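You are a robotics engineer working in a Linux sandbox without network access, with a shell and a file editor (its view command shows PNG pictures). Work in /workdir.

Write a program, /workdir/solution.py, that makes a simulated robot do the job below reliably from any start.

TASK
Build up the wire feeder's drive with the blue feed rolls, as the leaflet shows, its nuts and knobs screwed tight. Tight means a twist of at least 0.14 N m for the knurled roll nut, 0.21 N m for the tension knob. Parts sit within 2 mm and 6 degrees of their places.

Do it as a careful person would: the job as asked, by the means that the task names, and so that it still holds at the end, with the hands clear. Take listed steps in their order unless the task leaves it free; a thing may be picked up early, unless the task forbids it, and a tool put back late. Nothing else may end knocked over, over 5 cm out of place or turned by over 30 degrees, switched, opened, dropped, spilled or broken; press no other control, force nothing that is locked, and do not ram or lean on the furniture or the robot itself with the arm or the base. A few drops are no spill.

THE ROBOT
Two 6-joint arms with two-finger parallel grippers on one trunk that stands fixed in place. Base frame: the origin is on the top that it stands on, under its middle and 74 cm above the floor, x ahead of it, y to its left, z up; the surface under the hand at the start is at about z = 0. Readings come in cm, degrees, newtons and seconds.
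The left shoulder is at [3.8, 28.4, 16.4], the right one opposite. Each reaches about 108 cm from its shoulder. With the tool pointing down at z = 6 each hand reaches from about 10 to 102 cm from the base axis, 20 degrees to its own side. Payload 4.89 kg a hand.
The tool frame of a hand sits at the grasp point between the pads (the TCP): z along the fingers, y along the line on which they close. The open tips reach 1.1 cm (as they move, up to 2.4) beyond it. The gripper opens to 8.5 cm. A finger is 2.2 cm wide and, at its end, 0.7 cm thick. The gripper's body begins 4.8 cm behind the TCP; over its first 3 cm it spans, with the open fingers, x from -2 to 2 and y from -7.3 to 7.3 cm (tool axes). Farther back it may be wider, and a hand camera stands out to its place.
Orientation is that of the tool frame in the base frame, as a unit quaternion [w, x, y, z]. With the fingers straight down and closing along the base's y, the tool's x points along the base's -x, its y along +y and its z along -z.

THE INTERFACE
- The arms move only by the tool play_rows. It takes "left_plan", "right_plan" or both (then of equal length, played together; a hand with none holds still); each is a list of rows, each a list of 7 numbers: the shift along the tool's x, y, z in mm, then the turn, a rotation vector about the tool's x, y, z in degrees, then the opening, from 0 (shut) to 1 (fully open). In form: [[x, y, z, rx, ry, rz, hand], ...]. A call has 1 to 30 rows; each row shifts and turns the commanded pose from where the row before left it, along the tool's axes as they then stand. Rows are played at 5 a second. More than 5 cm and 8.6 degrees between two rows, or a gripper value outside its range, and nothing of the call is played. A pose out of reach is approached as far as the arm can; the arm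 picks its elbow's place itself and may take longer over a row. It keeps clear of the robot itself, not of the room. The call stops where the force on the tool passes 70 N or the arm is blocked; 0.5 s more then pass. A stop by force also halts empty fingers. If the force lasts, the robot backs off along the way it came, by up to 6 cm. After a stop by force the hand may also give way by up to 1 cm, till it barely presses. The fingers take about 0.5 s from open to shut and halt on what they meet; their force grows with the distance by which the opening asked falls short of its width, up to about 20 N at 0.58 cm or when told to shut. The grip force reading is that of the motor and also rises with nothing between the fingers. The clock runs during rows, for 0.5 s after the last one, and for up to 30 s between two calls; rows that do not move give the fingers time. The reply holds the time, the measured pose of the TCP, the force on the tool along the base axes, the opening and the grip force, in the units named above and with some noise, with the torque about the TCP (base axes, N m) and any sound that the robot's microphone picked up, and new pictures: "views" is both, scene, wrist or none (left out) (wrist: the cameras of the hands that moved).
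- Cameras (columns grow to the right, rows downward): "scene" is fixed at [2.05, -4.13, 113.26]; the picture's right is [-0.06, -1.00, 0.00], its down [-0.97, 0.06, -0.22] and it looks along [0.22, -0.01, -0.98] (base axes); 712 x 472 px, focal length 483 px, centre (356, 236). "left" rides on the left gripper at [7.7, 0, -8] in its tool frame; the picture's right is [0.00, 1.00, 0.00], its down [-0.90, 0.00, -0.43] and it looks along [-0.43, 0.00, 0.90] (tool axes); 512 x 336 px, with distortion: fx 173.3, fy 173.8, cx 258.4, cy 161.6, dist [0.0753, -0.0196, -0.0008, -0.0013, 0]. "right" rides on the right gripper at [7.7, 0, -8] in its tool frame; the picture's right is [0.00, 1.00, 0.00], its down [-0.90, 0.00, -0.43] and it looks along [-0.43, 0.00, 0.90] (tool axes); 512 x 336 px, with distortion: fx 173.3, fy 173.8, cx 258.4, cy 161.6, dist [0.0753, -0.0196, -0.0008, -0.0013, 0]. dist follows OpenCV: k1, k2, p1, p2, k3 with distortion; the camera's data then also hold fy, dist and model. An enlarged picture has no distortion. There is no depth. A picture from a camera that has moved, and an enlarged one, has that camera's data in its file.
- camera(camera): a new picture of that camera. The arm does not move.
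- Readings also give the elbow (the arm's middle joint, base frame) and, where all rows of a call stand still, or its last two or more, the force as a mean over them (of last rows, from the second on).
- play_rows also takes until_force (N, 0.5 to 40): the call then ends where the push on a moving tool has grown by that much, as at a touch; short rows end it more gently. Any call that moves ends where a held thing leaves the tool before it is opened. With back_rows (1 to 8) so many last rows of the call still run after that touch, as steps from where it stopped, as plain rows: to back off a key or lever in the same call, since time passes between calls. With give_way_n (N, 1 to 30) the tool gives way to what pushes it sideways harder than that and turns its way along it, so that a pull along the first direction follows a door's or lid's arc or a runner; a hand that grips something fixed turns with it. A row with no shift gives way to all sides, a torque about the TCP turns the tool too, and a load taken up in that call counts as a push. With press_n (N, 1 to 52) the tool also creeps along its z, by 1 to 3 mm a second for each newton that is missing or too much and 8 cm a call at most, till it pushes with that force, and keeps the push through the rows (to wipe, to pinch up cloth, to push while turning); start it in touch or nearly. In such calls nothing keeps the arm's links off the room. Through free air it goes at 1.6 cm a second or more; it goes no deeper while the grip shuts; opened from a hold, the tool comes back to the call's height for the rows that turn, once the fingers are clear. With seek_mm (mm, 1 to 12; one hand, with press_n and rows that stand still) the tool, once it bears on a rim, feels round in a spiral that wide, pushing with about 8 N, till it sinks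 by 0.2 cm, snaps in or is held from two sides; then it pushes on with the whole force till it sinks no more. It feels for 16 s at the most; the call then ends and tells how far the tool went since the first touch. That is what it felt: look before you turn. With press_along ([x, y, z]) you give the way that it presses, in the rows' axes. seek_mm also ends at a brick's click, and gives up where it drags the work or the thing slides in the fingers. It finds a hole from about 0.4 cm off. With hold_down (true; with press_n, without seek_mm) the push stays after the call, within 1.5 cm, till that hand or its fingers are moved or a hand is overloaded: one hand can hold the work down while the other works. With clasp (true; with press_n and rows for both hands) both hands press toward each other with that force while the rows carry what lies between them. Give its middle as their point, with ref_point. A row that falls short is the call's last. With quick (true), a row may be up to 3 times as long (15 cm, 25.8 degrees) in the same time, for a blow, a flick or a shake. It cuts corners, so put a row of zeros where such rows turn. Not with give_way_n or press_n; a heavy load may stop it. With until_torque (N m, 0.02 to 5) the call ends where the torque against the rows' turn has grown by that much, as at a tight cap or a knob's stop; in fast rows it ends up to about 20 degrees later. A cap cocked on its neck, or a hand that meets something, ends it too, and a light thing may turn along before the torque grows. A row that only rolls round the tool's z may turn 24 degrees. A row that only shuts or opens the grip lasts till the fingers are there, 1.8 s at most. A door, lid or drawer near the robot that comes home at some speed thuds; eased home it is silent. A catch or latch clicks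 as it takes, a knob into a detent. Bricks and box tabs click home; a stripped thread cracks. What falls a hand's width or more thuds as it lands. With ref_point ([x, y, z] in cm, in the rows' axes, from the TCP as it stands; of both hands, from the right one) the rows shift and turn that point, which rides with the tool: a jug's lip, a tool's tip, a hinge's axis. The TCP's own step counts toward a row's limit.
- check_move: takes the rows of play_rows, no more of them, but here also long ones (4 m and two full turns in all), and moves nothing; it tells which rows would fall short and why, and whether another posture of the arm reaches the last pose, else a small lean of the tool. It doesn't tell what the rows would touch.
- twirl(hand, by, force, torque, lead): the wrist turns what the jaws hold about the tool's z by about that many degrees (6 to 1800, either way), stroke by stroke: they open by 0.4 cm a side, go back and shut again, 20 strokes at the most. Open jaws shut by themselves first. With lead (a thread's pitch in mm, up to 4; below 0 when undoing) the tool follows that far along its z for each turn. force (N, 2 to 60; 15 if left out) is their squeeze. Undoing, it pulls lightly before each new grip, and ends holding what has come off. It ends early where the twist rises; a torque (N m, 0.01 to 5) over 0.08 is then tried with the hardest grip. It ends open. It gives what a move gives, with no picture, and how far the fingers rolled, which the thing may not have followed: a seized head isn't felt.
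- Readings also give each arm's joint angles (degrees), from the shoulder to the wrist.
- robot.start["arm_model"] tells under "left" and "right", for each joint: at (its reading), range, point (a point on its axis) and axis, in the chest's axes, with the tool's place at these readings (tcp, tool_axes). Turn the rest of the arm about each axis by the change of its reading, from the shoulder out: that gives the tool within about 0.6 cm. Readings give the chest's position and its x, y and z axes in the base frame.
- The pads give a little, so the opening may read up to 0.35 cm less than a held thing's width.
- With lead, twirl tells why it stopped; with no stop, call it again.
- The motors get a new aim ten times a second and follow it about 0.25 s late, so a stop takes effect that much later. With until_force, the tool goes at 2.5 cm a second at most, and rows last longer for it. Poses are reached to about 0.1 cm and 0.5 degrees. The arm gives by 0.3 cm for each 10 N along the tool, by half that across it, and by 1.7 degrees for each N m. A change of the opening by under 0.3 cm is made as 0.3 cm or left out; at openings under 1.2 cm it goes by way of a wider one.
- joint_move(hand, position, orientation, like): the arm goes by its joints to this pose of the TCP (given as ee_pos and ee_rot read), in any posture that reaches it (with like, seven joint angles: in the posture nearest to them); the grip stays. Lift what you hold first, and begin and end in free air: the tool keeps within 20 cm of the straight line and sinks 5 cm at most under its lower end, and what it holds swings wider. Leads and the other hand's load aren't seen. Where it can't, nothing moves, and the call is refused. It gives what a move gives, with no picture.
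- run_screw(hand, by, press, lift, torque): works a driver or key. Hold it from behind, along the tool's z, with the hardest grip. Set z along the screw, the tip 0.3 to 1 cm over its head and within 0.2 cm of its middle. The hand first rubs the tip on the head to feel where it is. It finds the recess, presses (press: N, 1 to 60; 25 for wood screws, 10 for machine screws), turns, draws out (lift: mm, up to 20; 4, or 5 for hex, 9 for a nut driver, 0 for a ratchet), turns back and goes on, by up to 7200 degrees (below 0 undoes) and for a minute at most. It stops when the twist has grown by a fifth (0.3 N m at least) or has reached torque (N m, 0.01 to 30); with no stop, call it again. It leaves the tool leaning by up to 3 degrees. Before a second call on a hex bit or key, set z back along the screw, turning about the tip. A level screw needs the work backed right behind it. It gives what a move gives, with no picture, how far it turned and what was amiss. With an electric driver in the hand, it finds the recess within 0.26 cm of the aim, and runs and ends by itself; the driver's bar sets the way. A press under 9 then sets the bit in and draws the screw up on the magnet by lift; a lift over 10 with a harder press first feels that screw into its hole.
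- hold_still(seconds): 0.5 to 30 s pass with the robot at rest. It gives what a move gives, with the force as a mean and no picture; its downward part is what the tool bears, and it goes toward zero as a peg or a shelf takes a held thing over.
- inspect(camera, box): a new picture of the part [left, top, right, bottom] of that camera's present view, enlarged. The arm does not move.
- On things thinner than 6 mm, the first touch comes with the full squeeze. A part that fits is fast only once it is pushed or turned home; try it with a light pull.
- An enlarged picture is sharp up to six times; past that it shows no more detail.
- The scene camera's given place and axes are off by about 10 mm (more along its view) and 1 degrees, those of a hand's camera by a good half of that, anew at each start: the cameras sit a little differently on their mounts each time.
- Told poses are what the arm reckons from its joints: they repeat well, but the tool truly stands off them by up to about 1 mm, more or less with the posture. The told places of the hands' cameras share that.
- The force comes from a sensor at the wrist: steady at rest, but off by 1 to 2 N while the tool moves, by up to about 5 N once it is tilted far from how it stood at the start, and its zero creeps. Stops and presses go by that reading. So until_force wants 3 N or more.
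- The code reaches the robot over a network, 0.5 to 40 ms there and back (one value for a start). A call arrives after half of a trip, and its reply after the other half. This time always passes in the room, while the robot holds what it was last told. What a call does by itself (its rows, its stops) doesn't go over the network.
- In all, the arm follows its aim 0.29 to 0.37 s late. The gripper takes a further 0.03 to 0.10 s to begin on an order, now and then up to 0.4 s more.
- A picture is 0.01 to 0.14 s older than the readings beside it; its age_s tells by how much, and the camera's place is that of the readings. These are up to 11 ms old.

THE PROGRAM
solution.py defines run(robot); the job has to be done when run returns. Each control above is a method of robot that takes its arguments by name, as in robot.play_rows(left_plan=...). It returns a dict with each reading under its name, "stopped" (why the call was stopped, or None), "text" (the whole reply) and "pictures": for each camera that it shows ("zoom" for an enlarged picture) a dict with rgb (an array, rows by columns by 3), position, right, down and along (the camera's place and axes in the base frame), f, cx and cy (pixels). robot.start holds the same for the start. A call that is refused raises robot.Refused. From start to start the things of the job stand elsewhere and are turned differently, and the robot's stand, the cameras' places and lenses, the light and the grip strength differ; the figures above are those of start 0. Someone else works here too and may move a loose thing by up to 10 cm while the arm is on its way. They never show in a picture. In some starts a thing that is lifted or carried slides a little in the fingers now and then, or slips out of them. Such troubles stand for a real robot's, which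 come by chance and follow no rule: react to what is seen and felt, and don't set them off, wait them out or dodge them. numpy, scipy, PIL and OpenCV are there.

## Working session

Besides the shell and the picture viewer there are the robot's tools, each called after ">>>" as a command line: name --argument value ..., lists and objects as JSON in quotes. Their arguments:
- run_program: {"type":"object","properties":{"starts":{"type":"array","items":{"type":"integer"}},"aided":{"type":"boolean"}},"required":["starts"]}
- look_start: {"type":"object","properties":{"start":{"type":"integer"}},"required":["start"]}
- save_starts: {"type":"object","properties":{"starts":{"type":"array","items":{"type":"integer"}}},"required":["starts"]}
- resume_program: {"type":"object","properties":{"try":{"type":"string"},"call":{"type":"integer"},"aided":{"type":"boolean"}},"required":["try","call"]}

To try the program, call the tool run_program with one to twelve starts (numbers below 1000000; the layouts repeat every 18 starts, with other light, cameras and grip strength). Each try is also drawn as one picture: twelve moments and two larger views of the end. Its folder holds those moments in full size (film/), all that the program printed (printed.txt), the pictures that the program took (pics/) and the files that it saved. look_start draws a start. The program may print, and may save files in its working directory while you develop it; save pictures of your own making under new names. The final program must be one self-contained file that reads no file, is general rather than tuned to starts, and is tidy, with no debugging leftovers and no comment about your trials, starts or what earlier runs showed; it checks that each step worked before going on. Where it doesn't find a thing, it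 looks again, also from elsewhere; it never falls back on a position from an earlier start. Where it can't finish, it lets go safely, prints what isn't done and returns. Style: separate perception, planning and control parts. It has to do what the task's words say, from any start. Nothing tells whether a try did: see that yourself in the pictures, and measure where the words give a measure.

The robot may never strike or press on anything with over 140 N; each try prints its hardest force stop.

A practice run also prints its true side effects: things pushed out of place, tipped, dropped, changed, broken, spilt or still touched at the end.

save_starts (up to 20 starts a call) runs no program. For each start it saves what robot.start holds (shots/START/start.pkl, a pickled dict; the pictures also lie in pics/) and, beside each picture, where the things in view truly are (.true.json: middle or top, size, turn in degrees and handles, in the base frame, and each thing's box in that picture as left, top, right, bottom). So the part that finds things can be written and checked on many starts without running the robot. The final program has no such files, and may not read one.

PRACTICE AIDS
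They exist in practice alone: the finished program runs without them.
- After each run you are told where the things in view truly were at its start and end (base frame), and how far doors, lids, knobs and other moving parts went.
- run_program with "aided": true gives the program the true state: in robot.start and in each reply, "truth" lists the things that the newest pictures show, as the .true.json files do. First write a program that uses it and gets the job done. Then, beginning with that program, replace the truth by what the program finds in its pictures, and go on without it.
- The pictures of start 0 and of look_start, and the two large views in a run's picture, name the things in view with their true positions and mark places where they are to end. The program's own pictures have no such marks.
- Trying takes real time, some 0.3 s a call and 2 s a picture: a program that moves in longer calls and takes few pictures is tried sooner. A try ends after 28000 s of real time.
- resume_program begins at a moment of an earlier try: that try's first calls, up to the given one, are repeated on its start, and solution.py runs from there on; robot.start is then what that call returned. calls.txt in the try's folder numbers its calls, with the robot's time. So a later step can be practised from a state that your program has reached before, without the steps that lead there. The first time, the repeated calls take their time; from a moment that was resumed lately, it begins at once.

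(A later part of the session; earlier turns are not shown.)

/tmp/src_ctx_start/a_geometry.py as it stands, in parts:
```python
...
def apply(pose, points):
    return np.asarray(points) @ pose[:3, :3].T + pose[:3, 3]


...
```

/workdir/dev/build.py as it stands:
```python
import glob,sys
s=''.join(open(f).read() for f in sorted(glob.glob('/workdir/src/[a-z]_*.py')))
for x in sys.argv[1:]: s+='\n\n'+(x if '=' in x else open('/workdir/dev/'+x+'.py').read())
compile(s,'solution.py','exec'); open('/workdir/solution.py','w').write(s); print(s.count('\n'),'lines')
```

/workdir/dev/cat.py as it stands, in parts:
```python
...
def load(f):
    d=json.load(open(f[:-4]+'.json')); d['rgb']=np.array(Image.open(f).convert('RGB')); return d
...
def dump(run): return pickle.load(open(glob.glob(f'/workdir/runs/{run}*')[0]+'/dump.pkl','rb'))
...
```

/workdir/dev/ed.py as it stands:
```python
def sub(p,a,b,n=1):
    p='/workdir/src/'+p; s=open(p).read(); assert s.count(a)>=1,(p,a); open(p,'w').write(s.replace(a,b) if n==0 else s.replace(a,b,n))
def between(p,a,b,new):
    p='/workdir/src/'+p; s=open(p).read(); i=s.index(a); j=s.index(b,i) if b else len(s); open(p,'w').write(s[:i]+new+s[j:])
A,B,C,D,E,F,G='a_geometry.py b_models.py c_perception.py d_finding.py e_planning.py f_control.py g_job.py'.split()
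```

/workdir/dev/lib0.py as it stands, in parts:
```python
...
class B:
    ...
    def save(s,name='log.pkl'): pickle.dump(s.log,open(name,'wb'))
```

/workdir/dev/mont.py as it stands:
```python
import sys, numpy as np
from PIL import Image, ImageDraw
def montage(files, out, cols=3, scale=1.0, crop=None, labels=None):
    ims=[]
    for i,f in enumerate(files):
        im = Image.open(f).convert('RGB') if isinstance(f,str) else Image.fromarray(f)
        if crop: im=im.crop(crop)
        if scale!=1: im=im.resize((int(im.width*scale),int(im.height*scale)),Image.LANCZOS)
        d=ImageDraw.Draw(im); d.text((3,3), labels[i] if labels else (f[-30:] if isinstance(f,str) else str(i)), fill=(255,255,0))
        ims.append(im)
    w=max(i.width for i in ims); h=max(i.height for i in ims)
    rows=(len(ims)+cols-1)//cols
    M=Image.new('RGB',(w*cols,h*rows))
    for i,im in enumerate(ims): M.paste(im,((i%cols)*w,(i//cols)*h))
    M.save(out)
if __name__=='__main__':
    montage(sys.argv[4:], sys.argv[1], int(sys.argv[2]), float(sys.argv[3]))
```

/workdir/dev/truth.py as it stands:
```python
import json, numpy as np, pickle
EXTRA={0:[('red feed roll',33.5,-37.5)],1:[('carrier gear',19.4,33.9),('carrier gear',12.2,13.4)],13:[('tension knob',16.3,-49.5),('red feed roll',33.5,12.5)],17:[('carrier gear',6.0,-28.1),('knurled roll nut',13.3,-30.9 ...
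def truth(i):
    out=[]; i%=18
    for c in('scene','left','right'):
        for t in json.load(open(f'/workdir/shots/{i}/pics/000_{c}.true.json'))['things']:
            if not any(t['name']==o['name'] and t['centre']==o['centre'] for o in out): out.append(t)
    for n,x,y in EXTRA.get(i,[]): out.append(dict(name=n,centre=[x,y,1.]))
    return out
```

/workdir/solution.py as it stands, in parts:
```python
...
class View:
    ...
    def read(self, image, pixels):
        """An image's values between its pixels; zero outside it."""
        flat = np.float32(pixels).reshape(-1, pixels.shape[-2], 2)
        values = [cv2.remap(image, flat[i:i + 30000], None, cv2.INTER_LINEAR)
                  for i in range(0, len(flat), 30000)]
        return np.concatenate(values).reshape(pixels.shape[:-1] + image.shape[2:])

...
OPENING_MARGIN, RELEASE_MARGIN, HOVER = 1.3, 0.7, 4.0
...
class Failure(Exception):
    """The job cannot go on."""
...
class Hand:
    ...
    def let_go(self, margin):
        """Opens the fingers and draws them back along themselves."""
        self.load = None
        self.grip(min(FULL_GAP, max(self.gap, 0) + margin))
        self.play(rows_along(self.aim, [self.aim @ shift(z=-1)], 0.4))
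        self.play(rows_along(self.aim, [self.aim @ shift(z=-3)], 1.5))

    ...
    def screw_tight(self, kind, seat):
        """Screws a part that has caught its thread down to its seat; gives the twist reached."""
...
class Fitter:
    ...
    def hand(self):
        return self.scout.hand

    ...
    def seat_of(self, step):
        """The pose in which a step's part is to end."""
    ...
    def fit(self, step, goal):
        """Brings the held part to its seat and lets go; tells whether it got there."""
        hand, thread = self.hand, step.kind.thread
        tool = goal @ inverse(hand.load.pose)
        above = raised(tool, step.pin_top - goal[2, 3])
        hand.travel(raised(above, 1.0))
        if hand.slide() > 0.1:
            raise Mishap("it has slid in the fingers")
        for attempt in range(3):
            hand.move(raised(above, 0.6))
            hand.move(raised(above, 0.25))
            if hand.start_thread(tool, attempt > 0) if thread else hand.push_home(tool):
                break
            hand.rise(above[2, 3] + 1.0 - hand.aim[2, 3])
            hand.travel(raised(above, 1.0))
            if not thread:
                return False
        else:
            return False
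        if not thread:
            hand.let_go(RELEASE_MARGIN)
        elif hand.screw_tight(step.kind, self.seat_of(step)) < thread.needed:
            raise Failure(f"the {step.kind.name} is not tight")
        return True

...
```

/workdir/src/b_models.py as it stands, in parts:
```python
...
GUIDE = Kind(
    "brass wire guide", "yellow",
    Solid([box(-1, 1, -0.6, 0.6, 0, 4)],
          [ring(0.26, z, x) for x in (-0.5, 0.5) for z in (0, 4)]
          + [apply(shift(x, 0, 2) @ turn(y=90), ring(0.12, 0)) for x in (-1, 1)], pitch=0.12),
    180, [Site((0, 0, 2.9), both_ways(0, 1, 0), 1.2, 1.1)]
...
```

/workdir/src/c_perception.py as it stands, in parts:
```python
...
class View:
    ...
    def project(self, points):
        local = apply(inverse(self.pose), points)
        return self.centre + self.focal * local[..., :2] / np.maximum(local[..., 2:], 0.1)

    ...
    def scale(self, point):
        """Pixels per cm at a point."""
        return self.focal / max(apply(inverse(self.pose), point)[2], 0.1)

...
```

```bash
cd /workdir; for r in runs/043*; do echo $r; grep -E "still" $r/log.txt | awk '{print $5,$6}' | sort -k1,1 -k2,2n | awk '{if($1!=p)printf "\n%s:",$1; p=$1; printf " %s",$2}'; echo; grep absent $r/log.txt | tr ' ' '\n' | grep : | sort -t: -k1,1 -k2,2nr | awk -F: '$1!=p{printf "absent max %s %s; ",$1,$2; p=$1}'; echo; done; sed -n '/STEP brass/,/STEP blue/p' runs/043_start135/log.txt | grep -v -E "\] +(rec |\[|>>)" | cut -c1-190
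```

```text
runs/043_start135

arm: 0.70 0.70 0.72 0.72
gear: 0.69 0.71 0.71 0.73 0.74 0.77
guide: 0.62 0.64 0.64 0.65 0.66 0.66 0.67 0.69 0.70
pinion: 0.66 0.68 0.74 0.74 0.75 0.76 0.77 0.78 0.78 0.78 0.79 0.82
roll: 0.72 0.75 0.76 0.76
absent max arm 0.05; absent max gear 0.08; absent max guide 0.05; absent max roll 0.26; 
runs/043_start136

arm: 0.69 0.69 0.69 0.69
gear: 0.66 0.67 0.67 0.67 0.68 0.76
guide: 0.59 0.63 0.63 0.63 0.63 0.63 0.64 0.64 0.66
pinion: 0.64 0.65 0.66 0.66 0.67 0.67 0.67 0.68 0.68 0.68 0.72 0.74
roll: 0.75 0.76 0.76 0.77
absent max arm 0.04; absent max gear 0.11; absent max guide 0.05; absent max roll 0.21; 
runs/043_start214

arm: 0.68 0.68 0.70 0.72
gear: 0.70 0.72 0.72 0.72 0.73 0.73
guide: 0.65 0.66 0.66 0.66 0.66 0.67 0.68 0.69 0.69
pinion: 0.63 0.67 0.67 0.68 0.69 0.69 0.69 0.70 0.70 0.70 0.70 0.70
roll: 0.72 0.74 0.76 0.77
absent max arm 0.06; absent max gear 0.10; absent max guide 0.04; absent max roll 0.23; 
[c247 t271 cpu26] === STEP brass wire guide
[c251 t274 cpu27]   recLOW yellow [ 21.6  -35.83] 0.60 brass wire guide [ 0.03 -0.01] px/cm 37
[c252 t274 cpu28] take brass wire guide at [ 22.13 -35.81   2.  ] tilt 0 yaw -8.0 | true d[ 0.03 -0.01  0.  ] tilt 0 yaw -10.0 lean 25 site 0 cost 0
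[c262 t286 cpu28]   held gap 1.2 F 28.1 hold-nominal [-0.05  0.01  0.    0.29  0.08  0.03]
[c262 t286 cpu28] set_down [ 42. -43.   0.] tilt 0 lean 25
[c282 t303 cpu35] resolve 0.83 [ 42.07 -42.92   2.  ] brass wire guide at [ 42.12 -42.94   2.01] tilt 0 yaw -0.2 | true d[ 0.12 -0.04  0.01] tilt 0 yaw 0.0
[c282 t303 cpu35] take brass wire guide at [ 42.12 -42.94   2.01] tilt 0 yaw -0.2 | true d[ 0.12 -0.04  0.01] tilt 0 yaw 0.0 lean 0 site 0 cost 0
[c291 t316 cpu35]   held gap 1.2 F 27.4 hold-nominal [ 0.    0.   -0.    0.02 -0.12 -0.06]
[c295 t322 cpu35]   slide 0.166 brass wire guide at [26.08  0.09  9.09] tilt 1 yaw 89.7 | true d[ 0.08 -0.01  0.19] tilt 0 yaw 90.0
[c295 t322 cpu35] MISHAP Mishap it has slid in the fingers [26.06  0.09 11.39] gap 1.2
[c296 t324 cpu35] set_down [ 45. -40.   0.] tilt 0 lean 0
[c316 t343 cpu42] resolve 0.83 [ 45.08 -39.88   2.  ] brass wire guide at [ 45.07 -39.86   2.  ] tilt 0 yaw 90.5 | true d[ 0.07  0.04 -0.  ] tilt 0 yaw 90.0
[c316 t343 cpu42] take brass wire guide at [ 45.07 -39.86   2.  ] tilt 0 yaw 90.5 | true d[ 0.07  0.04 -0.  ] tilt 0 yaw 90.0 lean 0 site 0 cost 0
[c325 t361 cpu42]   held gap 1.2 F 28.0 hold-nominal [ 0.   -0.    0.07 -0.    0.33 -0.07]
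[c329 t367 cpu42]   slide 0.125 brass wire guide at [26.02  0.07  9.22] tilt 0 yaw 90.0 | true d[0.02 0.07 0.12] tilt 0 yaw 90.0
[c329 t367 cpu42] MISHAP Mishap it has slid in the fingers [26.03  0.06 11.6 ] gap 1.2
[c330 t368 cpu42] set_down [ 45. -40.   0.] tilt 0 lean 0
[c350 t388 cpu49] resolve 0.69 [ 44.96 -39.94   2.  ] brass wire guide at [ 44.98 -39.93   1.99] tilt 0 yaw 90.4 | true d[ 0.08 -0.03 -0.01] tilt 0 yaw 90.0
[c350 t388 cpu49] take brass wire guide at [ 44.98 -39.93   1.99] tilt 0 yaw 90.4 | true d[ 0.08 -0.03 -0.01] tilt 0 yaw 90.0 lean 0 site 0 cost 0
[c359 t402 cpu49]   held gap 1.2 F 28.1 hold-nominal [ 0.05  0.    0.06  0.19 -0.16  0.14]
[c363 t408 cpu49]   slide 0.146 brass wire guide at [26.16  0.16  9.09] tilt 0 yaw 89.8 | true d[0.06 0.06 0.09] tilt 0 yaw 90.0
[c363 t408 cpu49] MISHAP Mishap it has slid in the fingers [26.16  0.11 11.45] gap 1.2
[c364 t409 cpu49] set_down [ 45. -40.   0.] tilt 0 lean 0
[c384 t428 cpu56] resolve 0.74 [ 44.9  -40.05   2.  ] brass wire guide at [ 44.93 -40.06   1.96] tilt 0 yaw 89.9 | true d[ 0.03  0.04 -0.04] tilt 0 yaw 90.0
[c384 t428 cpu56] take brass wire guide at [ 44.93 -40.06   1.96] tilt 0 yaw 89.9 | true d[ 0.03  0.04 -0.04] tilt 0 yaw 90.0 lean 0 site 0 cost 0
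[c393 t441 cpu56]   held gap 1.2 F 27.7 hold-nominal [ 0.03 -0.01  0.03 -0.29  0.29  0.27]
[c397 t447 cpu56]   slide 0.834 brass wire guide at [26.25  0.19  9.17] tilt 0 yaw 89.6 | true d[0.05 0.09 1.07] tilt 1 yaw 90.0
[c397 t447 cpu56] MISHAP Mishap it has slid in the fingers [26.25  0.14 11.5 ] gap 1.2
[c398 t449 cpu56] set_down [ 45. -40.   0.] tilt 0 lean 0
[c418 t467 cpu62] resolve 0.71 [ 45. -40.   2.] brass wire guide at [ 45.01 -39.99   2.01] tilt 0 yaw 90.3 | true d[0.11 0.01 0.01] tilt 0 yaw 90.0
[c418 t467 cpu62] take brass wire guide at [ 45.01 -39.99   2.01] tilt 0 yaw 90.3 | true d[0.11 0.01 0.01] tilt 0 yaw 90.0 lean 0 site 0 cost 0
[c427 t480 cpu62]   held gap 1.2 F 27.9 hold-nominal [ 0.    0.   -0.01  0.13 -0.33 -0.16]
[c429 t481 cpu63] MISHAP Dropped it left the fingers [ 44.99 -39.96   9.06] gap 0.0
[c435 t485 cpu63]   recLOW yellow [ 47.3  -40.07] 0.38 brass wire guide [-0.85  0.36] px/cm 37
[c436 t485 cpu64]   rec- pale [ 47.41 -40.06] 0.03 knurled roll nut ('brass wire guide', 0.2, 90) px/cm 45
[c445 t491 cpu69] resolve 0.63 [ 47.3  -40.07   1.4 ] brass wire guide at [ 47.28 -40.09   0.59] tilt 89 yaw -23.4 | true d[ 0.08  0.01 -0.01] tilt 90 yaw 88.0
[c445 t491 cpu70] take brass wire guide at [ 47.28 -40.09   0.59] tilt 89 yaw -23.4 | true d[ 0.08  0.01 -0.01] tilt 90 yaw 88.0 lean 30 site 2 cost 44
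[c455 t508 cpu70]   held gap 1.99 F 27.8 hold-nominal [ 0.03  0.01 -0.03  0.11 -0.35 -0.31]
[c455 t508 cpu70] set_down [ 48. -40.   0.] tilt 0 lean 59
[c468 t525 cpu71]   REC! yellow [ 48.08 -40.04] 0.74 brass wire guide None px/cm 37
[c477 t531 cpu76] resolve 0.77 [ 48.04 -40.     2.  ] brass wire guide at [ 48.06 -40.04   1.96] tilt 1 yaw 29.9
[c477 t531 cpu76] take brass wire guide at [ 48.06 -40.04   1.96] tilt 1 yaw 29.9 lean 1 site 0 cost 0
[c486 t545 cpu76]   held gap 1.2 F 27.6 hold-nominal [ 0.01  0.    0.05  0.07 -0.08 -0.02]
[c490 t551 cpu77]   slide 0.000 brass wire guide at [26.11  0.12  9.1 ] tilt 0 yaw 89.6 | true d[0.11 0.12 0.  ] tilt 180 yaw 89.0
[c494 t556 cpu77]   home True [-0.01 -0.02 -0.04] F [-1.6, -1.3, 10.9]
[c509 t567 cpu77]   confirm 0.63 [ 0.05 -0.02 -0.06] brass wire guide at [26.16  0.08  6.94] tilt 0 yaw 89.3
[c509 t567 cpu77]   still pinion 0.75 True
[c509 t567 cpu77]   still gear 0.71 True
[c509 t567 cpu77]   still gear 0.73 True
[c509 t567 cpu77]   still guide 0.64 True
[c509 t567 cpu77]   absent roll:0.23 roll:0.25 arm:0.04 arm:0.05
[c509 t567 cpu77] === STEP blue feed roll
```

```bash
cd /workdir/dev; grep -h "tilt 180" ../runs/0[2-4]*/log.txt | grep -o -E "(pinion|gear|guide|roll|nut|arm|knob) at.*tilt 180" | awk '{print $1}' | sort | uniq -c; cat > t17.py <<'EOF'
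from cat import *
rows=[]
for run in ('043_start135','043_start136','043_start214'):
    D=dump(run); d=[d for d in D if d[0]=='confirm' and 'guide' in d[2]][0]; row=[]
    for v in map(unpack,d[1]):
        m=apply(d[3],GUIDE.solid.middle); u=v.project(m); s=int(2.4*v.scale(m))
        row.append(cv2.resize(cv2.getRectSubPix(v.rgb,(2*s,2*s),tuple(map(float,u))),(400,400),interpolation=cv2.INTER_CUBIC))
    d=[d for d in D if d[0]=='slide' ]; 
    d=[x for x in d if abs(x[3][2,3])<.3 and np.linalg.norm(1)]
    rows.append(np.hstack(row))
D=dump('043_start135'); R=[d for d in D if d[0]=='resolve']
for d in (R[-2],):
    row=[]
    for v in map(unpack,d[1]):
        m=apply(d[7][1],GUIDE.solid.middle); u=v.project(m); s=int(2.6*v.scale(m))
        row.append(cv2.resize(cv2.getRectSubPix(v.rgb,(2*s,2*s),tuple(map(float,u))),(400,400),interpolation=cv2.INTER_CUBIC))
    rows.append(np.hstack(row))
Image.fromarray(np.vstack(rows)).save('/workdir/out/a.png')
EOF
python3 t17.py
```

```text
      8 arm
      2 gear
     23 guide
     23 knob
      8 nut
      4 pinion
      7 roll
```

View /workdir/out/a.png

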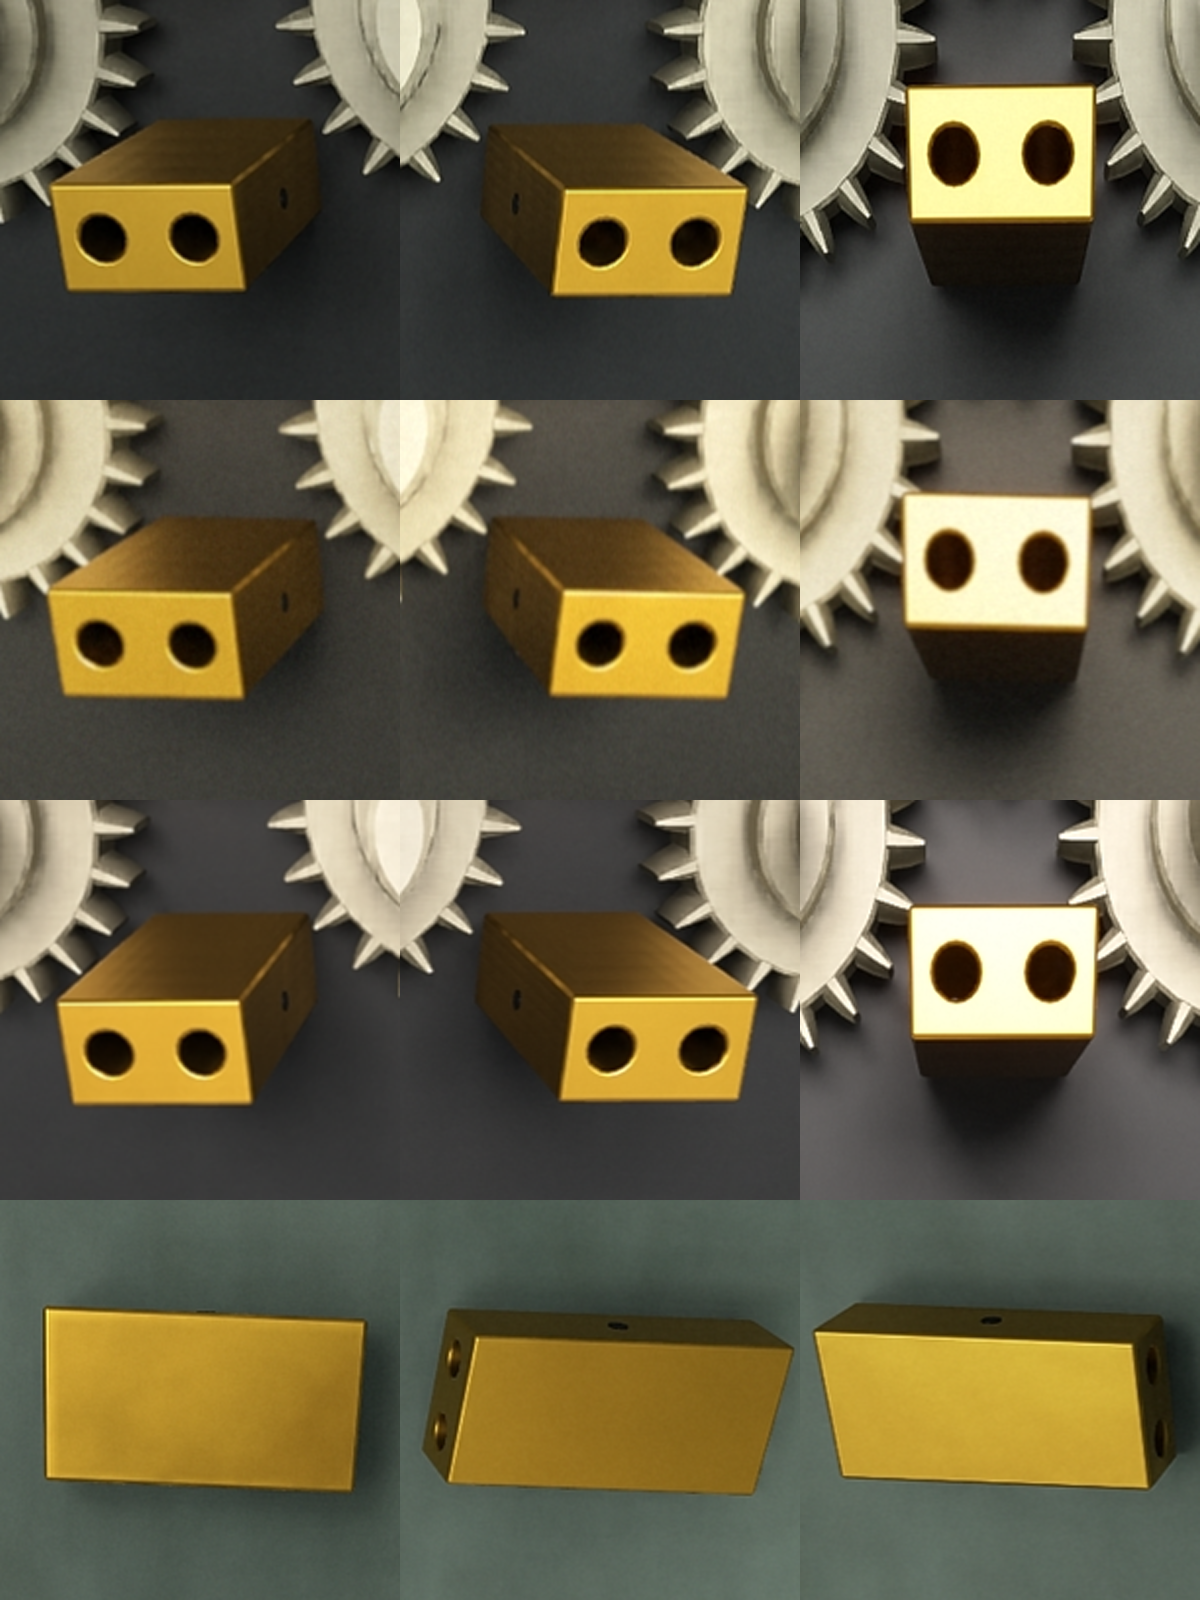

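```bash
cd /workdir; for f in runs/03[3-9]*/log.txt runs/04[1-3]*/log.txt; do grep -E "  slide " $f | awk -v f=$(basename $(dirname $f)) '$5>0.05{ $1="";$2="";$3="";$4=""; s=$0; sub(/ at .*true/,"",s); print f,s}'; done | cut -c1-110; cat runs/03[3-9]*/log.txt runs/04[1-3]*/log.txt | grep -c "  slide "; python3 dev/build.py hooks steal
```

```text
035_start17     0.182 tension knob d[-0.11 0.21 -0.13] tilt 0 yaw -73.0
035_start9     0.229 brass wire guide d[-0.01 0.08 0.19] tilt 1 yaw -90.0
038_start109     0.147 brass wire guide d[ 0.03 -0.1 0.25] tilt 1 yaw 90.0
038_start109     0.898 brass wire guide d[ 0.06 -0.05 1.19] tilt 2 yaw 90.0
038_start110     0.168 pressure arm d[-0.06 -0.14 0.16] tilt 3 yaw -89.0
038_start112     0.271 drive pinion d[-0. -0.05 0.46] tilt 0 yaw -30.0
038_start112     0.431 pressure arm d[-0. 0.06 0.43] tilt 9 yaw -90.0
038_start116     0.168 drive pinion d[ 0.02 -0.04 0.29] tilt 1 yaw -151.0
038_start116     0.292 carrier gear d[ 0.07 -0.11 0.74] tilt 1 yaw -169.0
041_start126     0.266 carrier gear d[ 0.05 -0. 0.58] tilt 1 yaw 84.0
041_start130     0.091 tension knob d[-0.02 -0.05 -0.14] tilt 0 yaw -111.0
041_start131     0.104 pressure arm d[0.08 0.08 0.12] tilt 3 yaw -89.0
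043_start135     0.166 brass wire guide d[ 0.08 -0.01 0.19] tilt 0 yaw 90.0
043_start135     0.125 brass wire guide d[0.02 0.07 0.12] tilt 0 yaw 90.0
043_start135     0.146 brass wire guide d[0.06 0.06 0.09] tilt 0 yaw 90.0
043_start135     0.834 brass wire guide d[0.05 0.09 1.07] tilt 1 yaw 90.0
447
2373 lines
```

>>> run_program --starts '[137,138]' --aided true

```text
start 137: the program ran to its end; ended at 1568 s after 1249 calls; force stops 0; side effects: none; picture: runs/044_start137/film.png
truly, at the start (base frame, cm): drive pinion middle [46.4, 17.9, 1.2], turned 146.0 degrees; brass wire guide middle [16.2, -31.5, 2.0], turned 80.0 degrees; blue feed roll middle [43.1, -3.0, 0.7], turned -43.0 degrees; pressure arm middle [59.0, 21.0, 1.5], turned 154.0 degrees; carrier gear middle [18.1, -39.6, 1.3], turned -46.0 degrees; blue feed roll middle [43.4, -24.9, 0.7], turned 65.0 degrees; pressure arm middle [35.0, -28.8, 1.5], turned 122.0 degrees; knurled roll nut middle [46.0, 31.2, 0.9], turned 32.0 degrees; knurled roll nut middle [25.7, -29.2, 0.9], turned -151.0 degrees; tension knob middle [42.6, -43.1, 1.3], turned -131.0 degrees; feeder leaflet middle [59.4, -10.9, 13.3], turned -89.0 degrees; red feed roll middle [33.5, 17.5, 0.7], turned -90.0 degrees; red feed roll middle [33.5, -37.5, 0.7], turned -90.0 degrees
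truly, at the end (base frame, cm): drive pinion middle [26.6, -10.0, 6.2], turned 150.0 degrees; brass wire guide middle [31.0, -9.9, 7.0], turned 89.0 degrees; carrier gear middle [29.0, -6.6, 6.3], turned -146.0 degrees; blue feed roll middle [29.1, -6.6, 6.9], turned -90.0 degrees; pressure arm middle [33.8, -13.4, 6.5], turned -90.0 degrees; carrier gear middle [29.0, -13.4, 6.3], turned -35.0 degrees; blue feed roll middle [29.0, -13.4, 6.9], turned 67.0 degrees; pressure arm middle [33.8, -6.5, 6.5], turned -90.0 degrees; knurled roll nut middle [29.0, -13.4, 8.6], turned 52.0 degrees; tension knob middle [35.5, -4.4, 9.2], turned 142.0 degrees; knurled roll nut middle [29.0, -6.6, 8.6], turned -133.0 degrees; tension knob middle [35.5, -15.6, 9.2], turned -87.0 degrees; red feed roll middle [33.5, -37.5, 0.7], turned -90.0 degrees; feeder leaflet middle [59.4, -10.9, 13.3], turned -89.0 degrees
The drive pinion has come off its seat.
The brass wire guide has come off its seat.
The brass wire guide has come off its seat.
The pressure arm has come off its seat.
The drive is built up, with its nuts and knobs tight.

start 138: the program ran to its end; ended at 1592 s after 1228 calls; force stops 0; side effects: none; picture: runs/044_start138/film.png
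truly, at the start (base frame, cm): drive pinion middle [14.9, -17.0, 1.2], turned 172.0 degrees; brass wire guide middle [41.0, -18.0, 2.0], turned -66.0 degrees; carrier gear middle [32.5, 31.6, 1.3], turned 24.0 degrees; blue feed roll middle [29.7, 3.4, 0.7], turned -157.0 degrees; pressure arm middle [43.1, 13.2, 1.5], turned -6.0 degrees; carrier gear middle [39.0, -1.2, 1.3], turned 45.0 degrees; blue feed roll middle [20.7, -36.5, 0.7], turned 6.0 degrees; pressure arm middle [47.3, -48.7, 1.5], turned -11.0 degrees; knurled roll nut middle [23.2, 11.4, 0.9], turned -10.0 degrees; tension knob middle [17.3, -10.5, 1.3], turned 44.0 degrees; knurled roll nut middle [21.9, -50.7, 0.9], turned 107.0 degrees; tension knob middle [43.8, -33.0, 1.3], turned 171.0 degrees; feeder leaflet middle [60.5, -12.3, 13.3], turned -92.0 degrees; red feed roll middle [33.5, -42.5, 0.7], turned -90.0 degrees; red feed roll middle [33.5, 12.5, 0.7], turned -90.0 degrees
truly, at the end (base frame, cm): drive pinion middle [26.5, -15.0, 6.2], turned 150.0 degrees; brass wire guide middle [31.0, -15.0, 7.0], turned -90.0 degrees; carrier gear middle [29.0, -18.4, 6.3], turned 29.0 degrees; blue feed roll middle [29.0, -11.6, 6.9], turned -159.0 degrees; pressure arm middle [33.7, -11.6, 6.5], turned -90.0 degrees; carrier gear middle [29.0, -11.6, 6.3], turned 53.0 degrees; blue feed roll middle [29.0, -18.4, 6.9], turned -14.0 degrees; pressure arm middle [33.7, -18.4, 6.5], turned -90.0 degrees; knurled roll nut middle [29.0, -11.6, 8.6], turned 8.0 degrees; tension knob middle [35.5, -9.4, 9.2], turned 40.0 degrees; knurled roll nut middle [29.0, -18.4, 8.6], turned -125.0 degrees; tension knob middle [35.5, -20.6, 9.2], turned -159.0 degrees; red feed roll middle [33.5, -42.5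, 0.7], turned -90.0 degrees; feeder leaflet middle [60.5, -12.3, 13.3], turned -92.0 degrees
The brass wire guide has come off its seat.
Another try at the blue feed roll: it has slid in the fingers.
Another try at the knurled roll nut: it has slid in the fingers.
Another try at the knurled roll nut: it has slid in the fingers.
The pressure arm has come off its seat.
The drive is built up, with its nuts and knobs tight.
```

```bash
cd /workdir; for r in 041_start126 041_start127 041_start131 044_start137 044_start138 039_start117 039_start119; do echo $r $(grep -E "confirm.*(nut|knob) at" runs/$r/log.txt | awk '{print $NF}'); done; python3 - <<'EOF'
import pickle,glob
for r in ('039_start117','039_start119'):
    D=pickle.load(open(f'/workdir/runs/{r}/dump.pkl','rb'))
    print(r,glob.glob(f'/workdir/runs/{r}/*'))
EOF
ls runs/039_start117/pics | tail -2
```

```text
041_start126 -89.0 -29.0 -17.0 -44.0
041_start127 -24.0 175.0 49.0 -68.0
041_start131 -163.0 161.0 -95.0 101.0
044_start137 -133.0 52.0 142.0 -87.0
044_start138 8.0 -125.0 40.0 -159.0
039_start117 55.0 88.0 -64.0 -13.0
039_start119 -129.0 51.0 149.0 -93.0
039_start117 ['/workdir/runs/039_start117/log.txt', '/workdir/runs/039_start117/film', '/workdir/runs/039_start117/calls.txt', '/workdir/runs/039_start117/solution.py', '/workdir/runs/039_start117/printed.txt', '/workdir/runs/039_start117/pics', '/workdir/runs/039_start117/dump.pkl', '/workdir/runs/039_start117/film.png']
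039_start119 ['/workdir/runs/039_start119/log.txt', '/workdir/runs/039_start119/film', '/workdir/runs/039_start119/calls.txt', '/workdir/runs/039_start119/solution.py', '/workdir/runs/039_start119/printed.txt', '/workdir/runs/039_start119/pics', '/workdir/runs/039_start119/dump.pkl', '/workdir/runs/039_start119/film.png']
999_zoom.json
999_zoom.png
```

```bash
cd /workdir; python3 dev/build.py hooks nudge
```

```text
2363 lines
```

>>> run_program --starts '[139]' --aided true

```text
start 139: the program ran to its end; ended at 1260 s after 950 calls; force stops 0; side effects: none; picture: runs/045_start139/film.png
truly, at the start (base frame, cm): drive pinion middle [37.6, 28.6, 1.2], turned 66.0 degrees; brass wire guide middle [10.3, -17.6, 2.0], turned -43.0 degrees; carrier gear middle [19.0, -9.2, 1.3], turned 174.0 degrees; blue feed roll middle [37.4, 19.1, 0.7], turned -100.0 degrees; pressure arm middle [50.2, 20.4, 1.5], turned 13.0 degrees; carrier gear middle [40.9, -47.8, 1.3], turned 117.0 degrees; blue feed roll middle [20.9, -19.2, 0.7], turned 52.0 degrees; pressure arm middle [18.4, -31.7, 1.5], turned -108.0 degrees; knurled roll nut middle [38.0, 5.7, 0.9], turned -144.0 degrees; tension knob middle [13.7, 11.1, 1.3], turned -34.0 degrees; knurled roll nut middle [26.1, -35.3, 0.9], turned -153.0 degrees; feeder leaflet middle [56.7, -13.6, 13.3], turned -93.0 degrees
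truly, at the end (base frame, cm): drive pinion middle [26.5, -15.0, 6.2], turned 90.0 degrees; brass wire guide middle [31.0, -15.0, 7.0], turned -90.0 degrees; carrier gear middle [29.0, -11.6, 6.3], turned -178.0 degrees; blue feed roll middle [29.1, -18.4, 6.9], turned -103.0 degrees; pressure arm middle [33.8, -18.4, 6.5], turned -90.0 degrees; carrier gear middle [29.0, -18.4, 6.3], turned 113.0 degrees; blue feed roll middle [29.1, -11.5, 6.9], turned -21.0 degrees; pressure arm middle [33.8, -11.6, 6.5], turned -90.0 degrees; knurled roll nut middle [29.0, -11.6, 8.6], turned -132.0 degrees; tension knob middle [35.5, -9.4, 9.2], turned -38.0 degrees; knurled roll nut middle [29.0, -18.4, 8.6], turned -141.0 degrees; tension knob middle [35.5, -20.6, 9.2], turned 143.0 degrees; red feed roll middle [33.5, -42.5, 0.7], turned -90.0 degrees; feeder leaflet middle [56.7, -13.6, 13.3], turned -93.0 degrees
The drive is built up, with its nuts and knobs tight.
```

```bash
cd /workdir; grep -E "confirm.*(nut|knob) at" runs/045*/log.txt | awk '{printf "%s ", $NF}'; grep -E "TURN|FINAL|tighten" runs/045*/log.txt | cut -c1-120
```

```text
-132.0 -141.0 -38.0 143.0 [c476 t535 cpu39]   tighten 0.21 zero 0.00 roll 89
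[c581 t718 cpu41]   tighten 0.20 zero 0.00 roll 99
[c747 t959 cpu46]   tighten 0.31 zero 0.00 roll 67
[c887 t1209 cpu66]   tighten 0.32 zero -0.05 roll 69
[c902 t1219 cpu66] TURN 8.0
[c902 t1219 cpu66] TURN 8.0
[c924 t1238 cpu67] TURN -7.506947663749727
[c924 t1238 cpu67] TURN -7.506947663749727
[c949 t1260 cpu67] FINAL bad 0 | pinion -0, r gear 2, r gear -7,  guide, d roll, d roll, ll nut, ll nut, re arm, re arm,
```

```bash
cd /workdir; cat > /tmp/e.py <<'EOF'
exec(open('dev/ed.py').read())
sub(G,'''        if not thread:
            hand.let_go(RELEASE_MARGIN)
        elif hand.screw_tight(step.kind, self.seat_of(step)) < thread.needed:
            raise Failure(f"the {step.kind.name} is not tight")
        return True
''','''        if thread:
            torque = hand.screw_tight(step.kind, self.seat_of(step))
            print(f"The {step.kind.name} took {torque:.2f} N m.")
            if torque < thread.needed:
                raise Failure(f"the {step.kind.name} is not tight")
        else:
            hand.let_go(RELEASE_MARGIN)
        return True
''')
EOF
python3 /tmp/e.py; python3 dev/build.py; awk 'length>120' solution.py | wc -l; cp solution.py /tmp/final_v2.py
```

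```text
2239 lines
0
```

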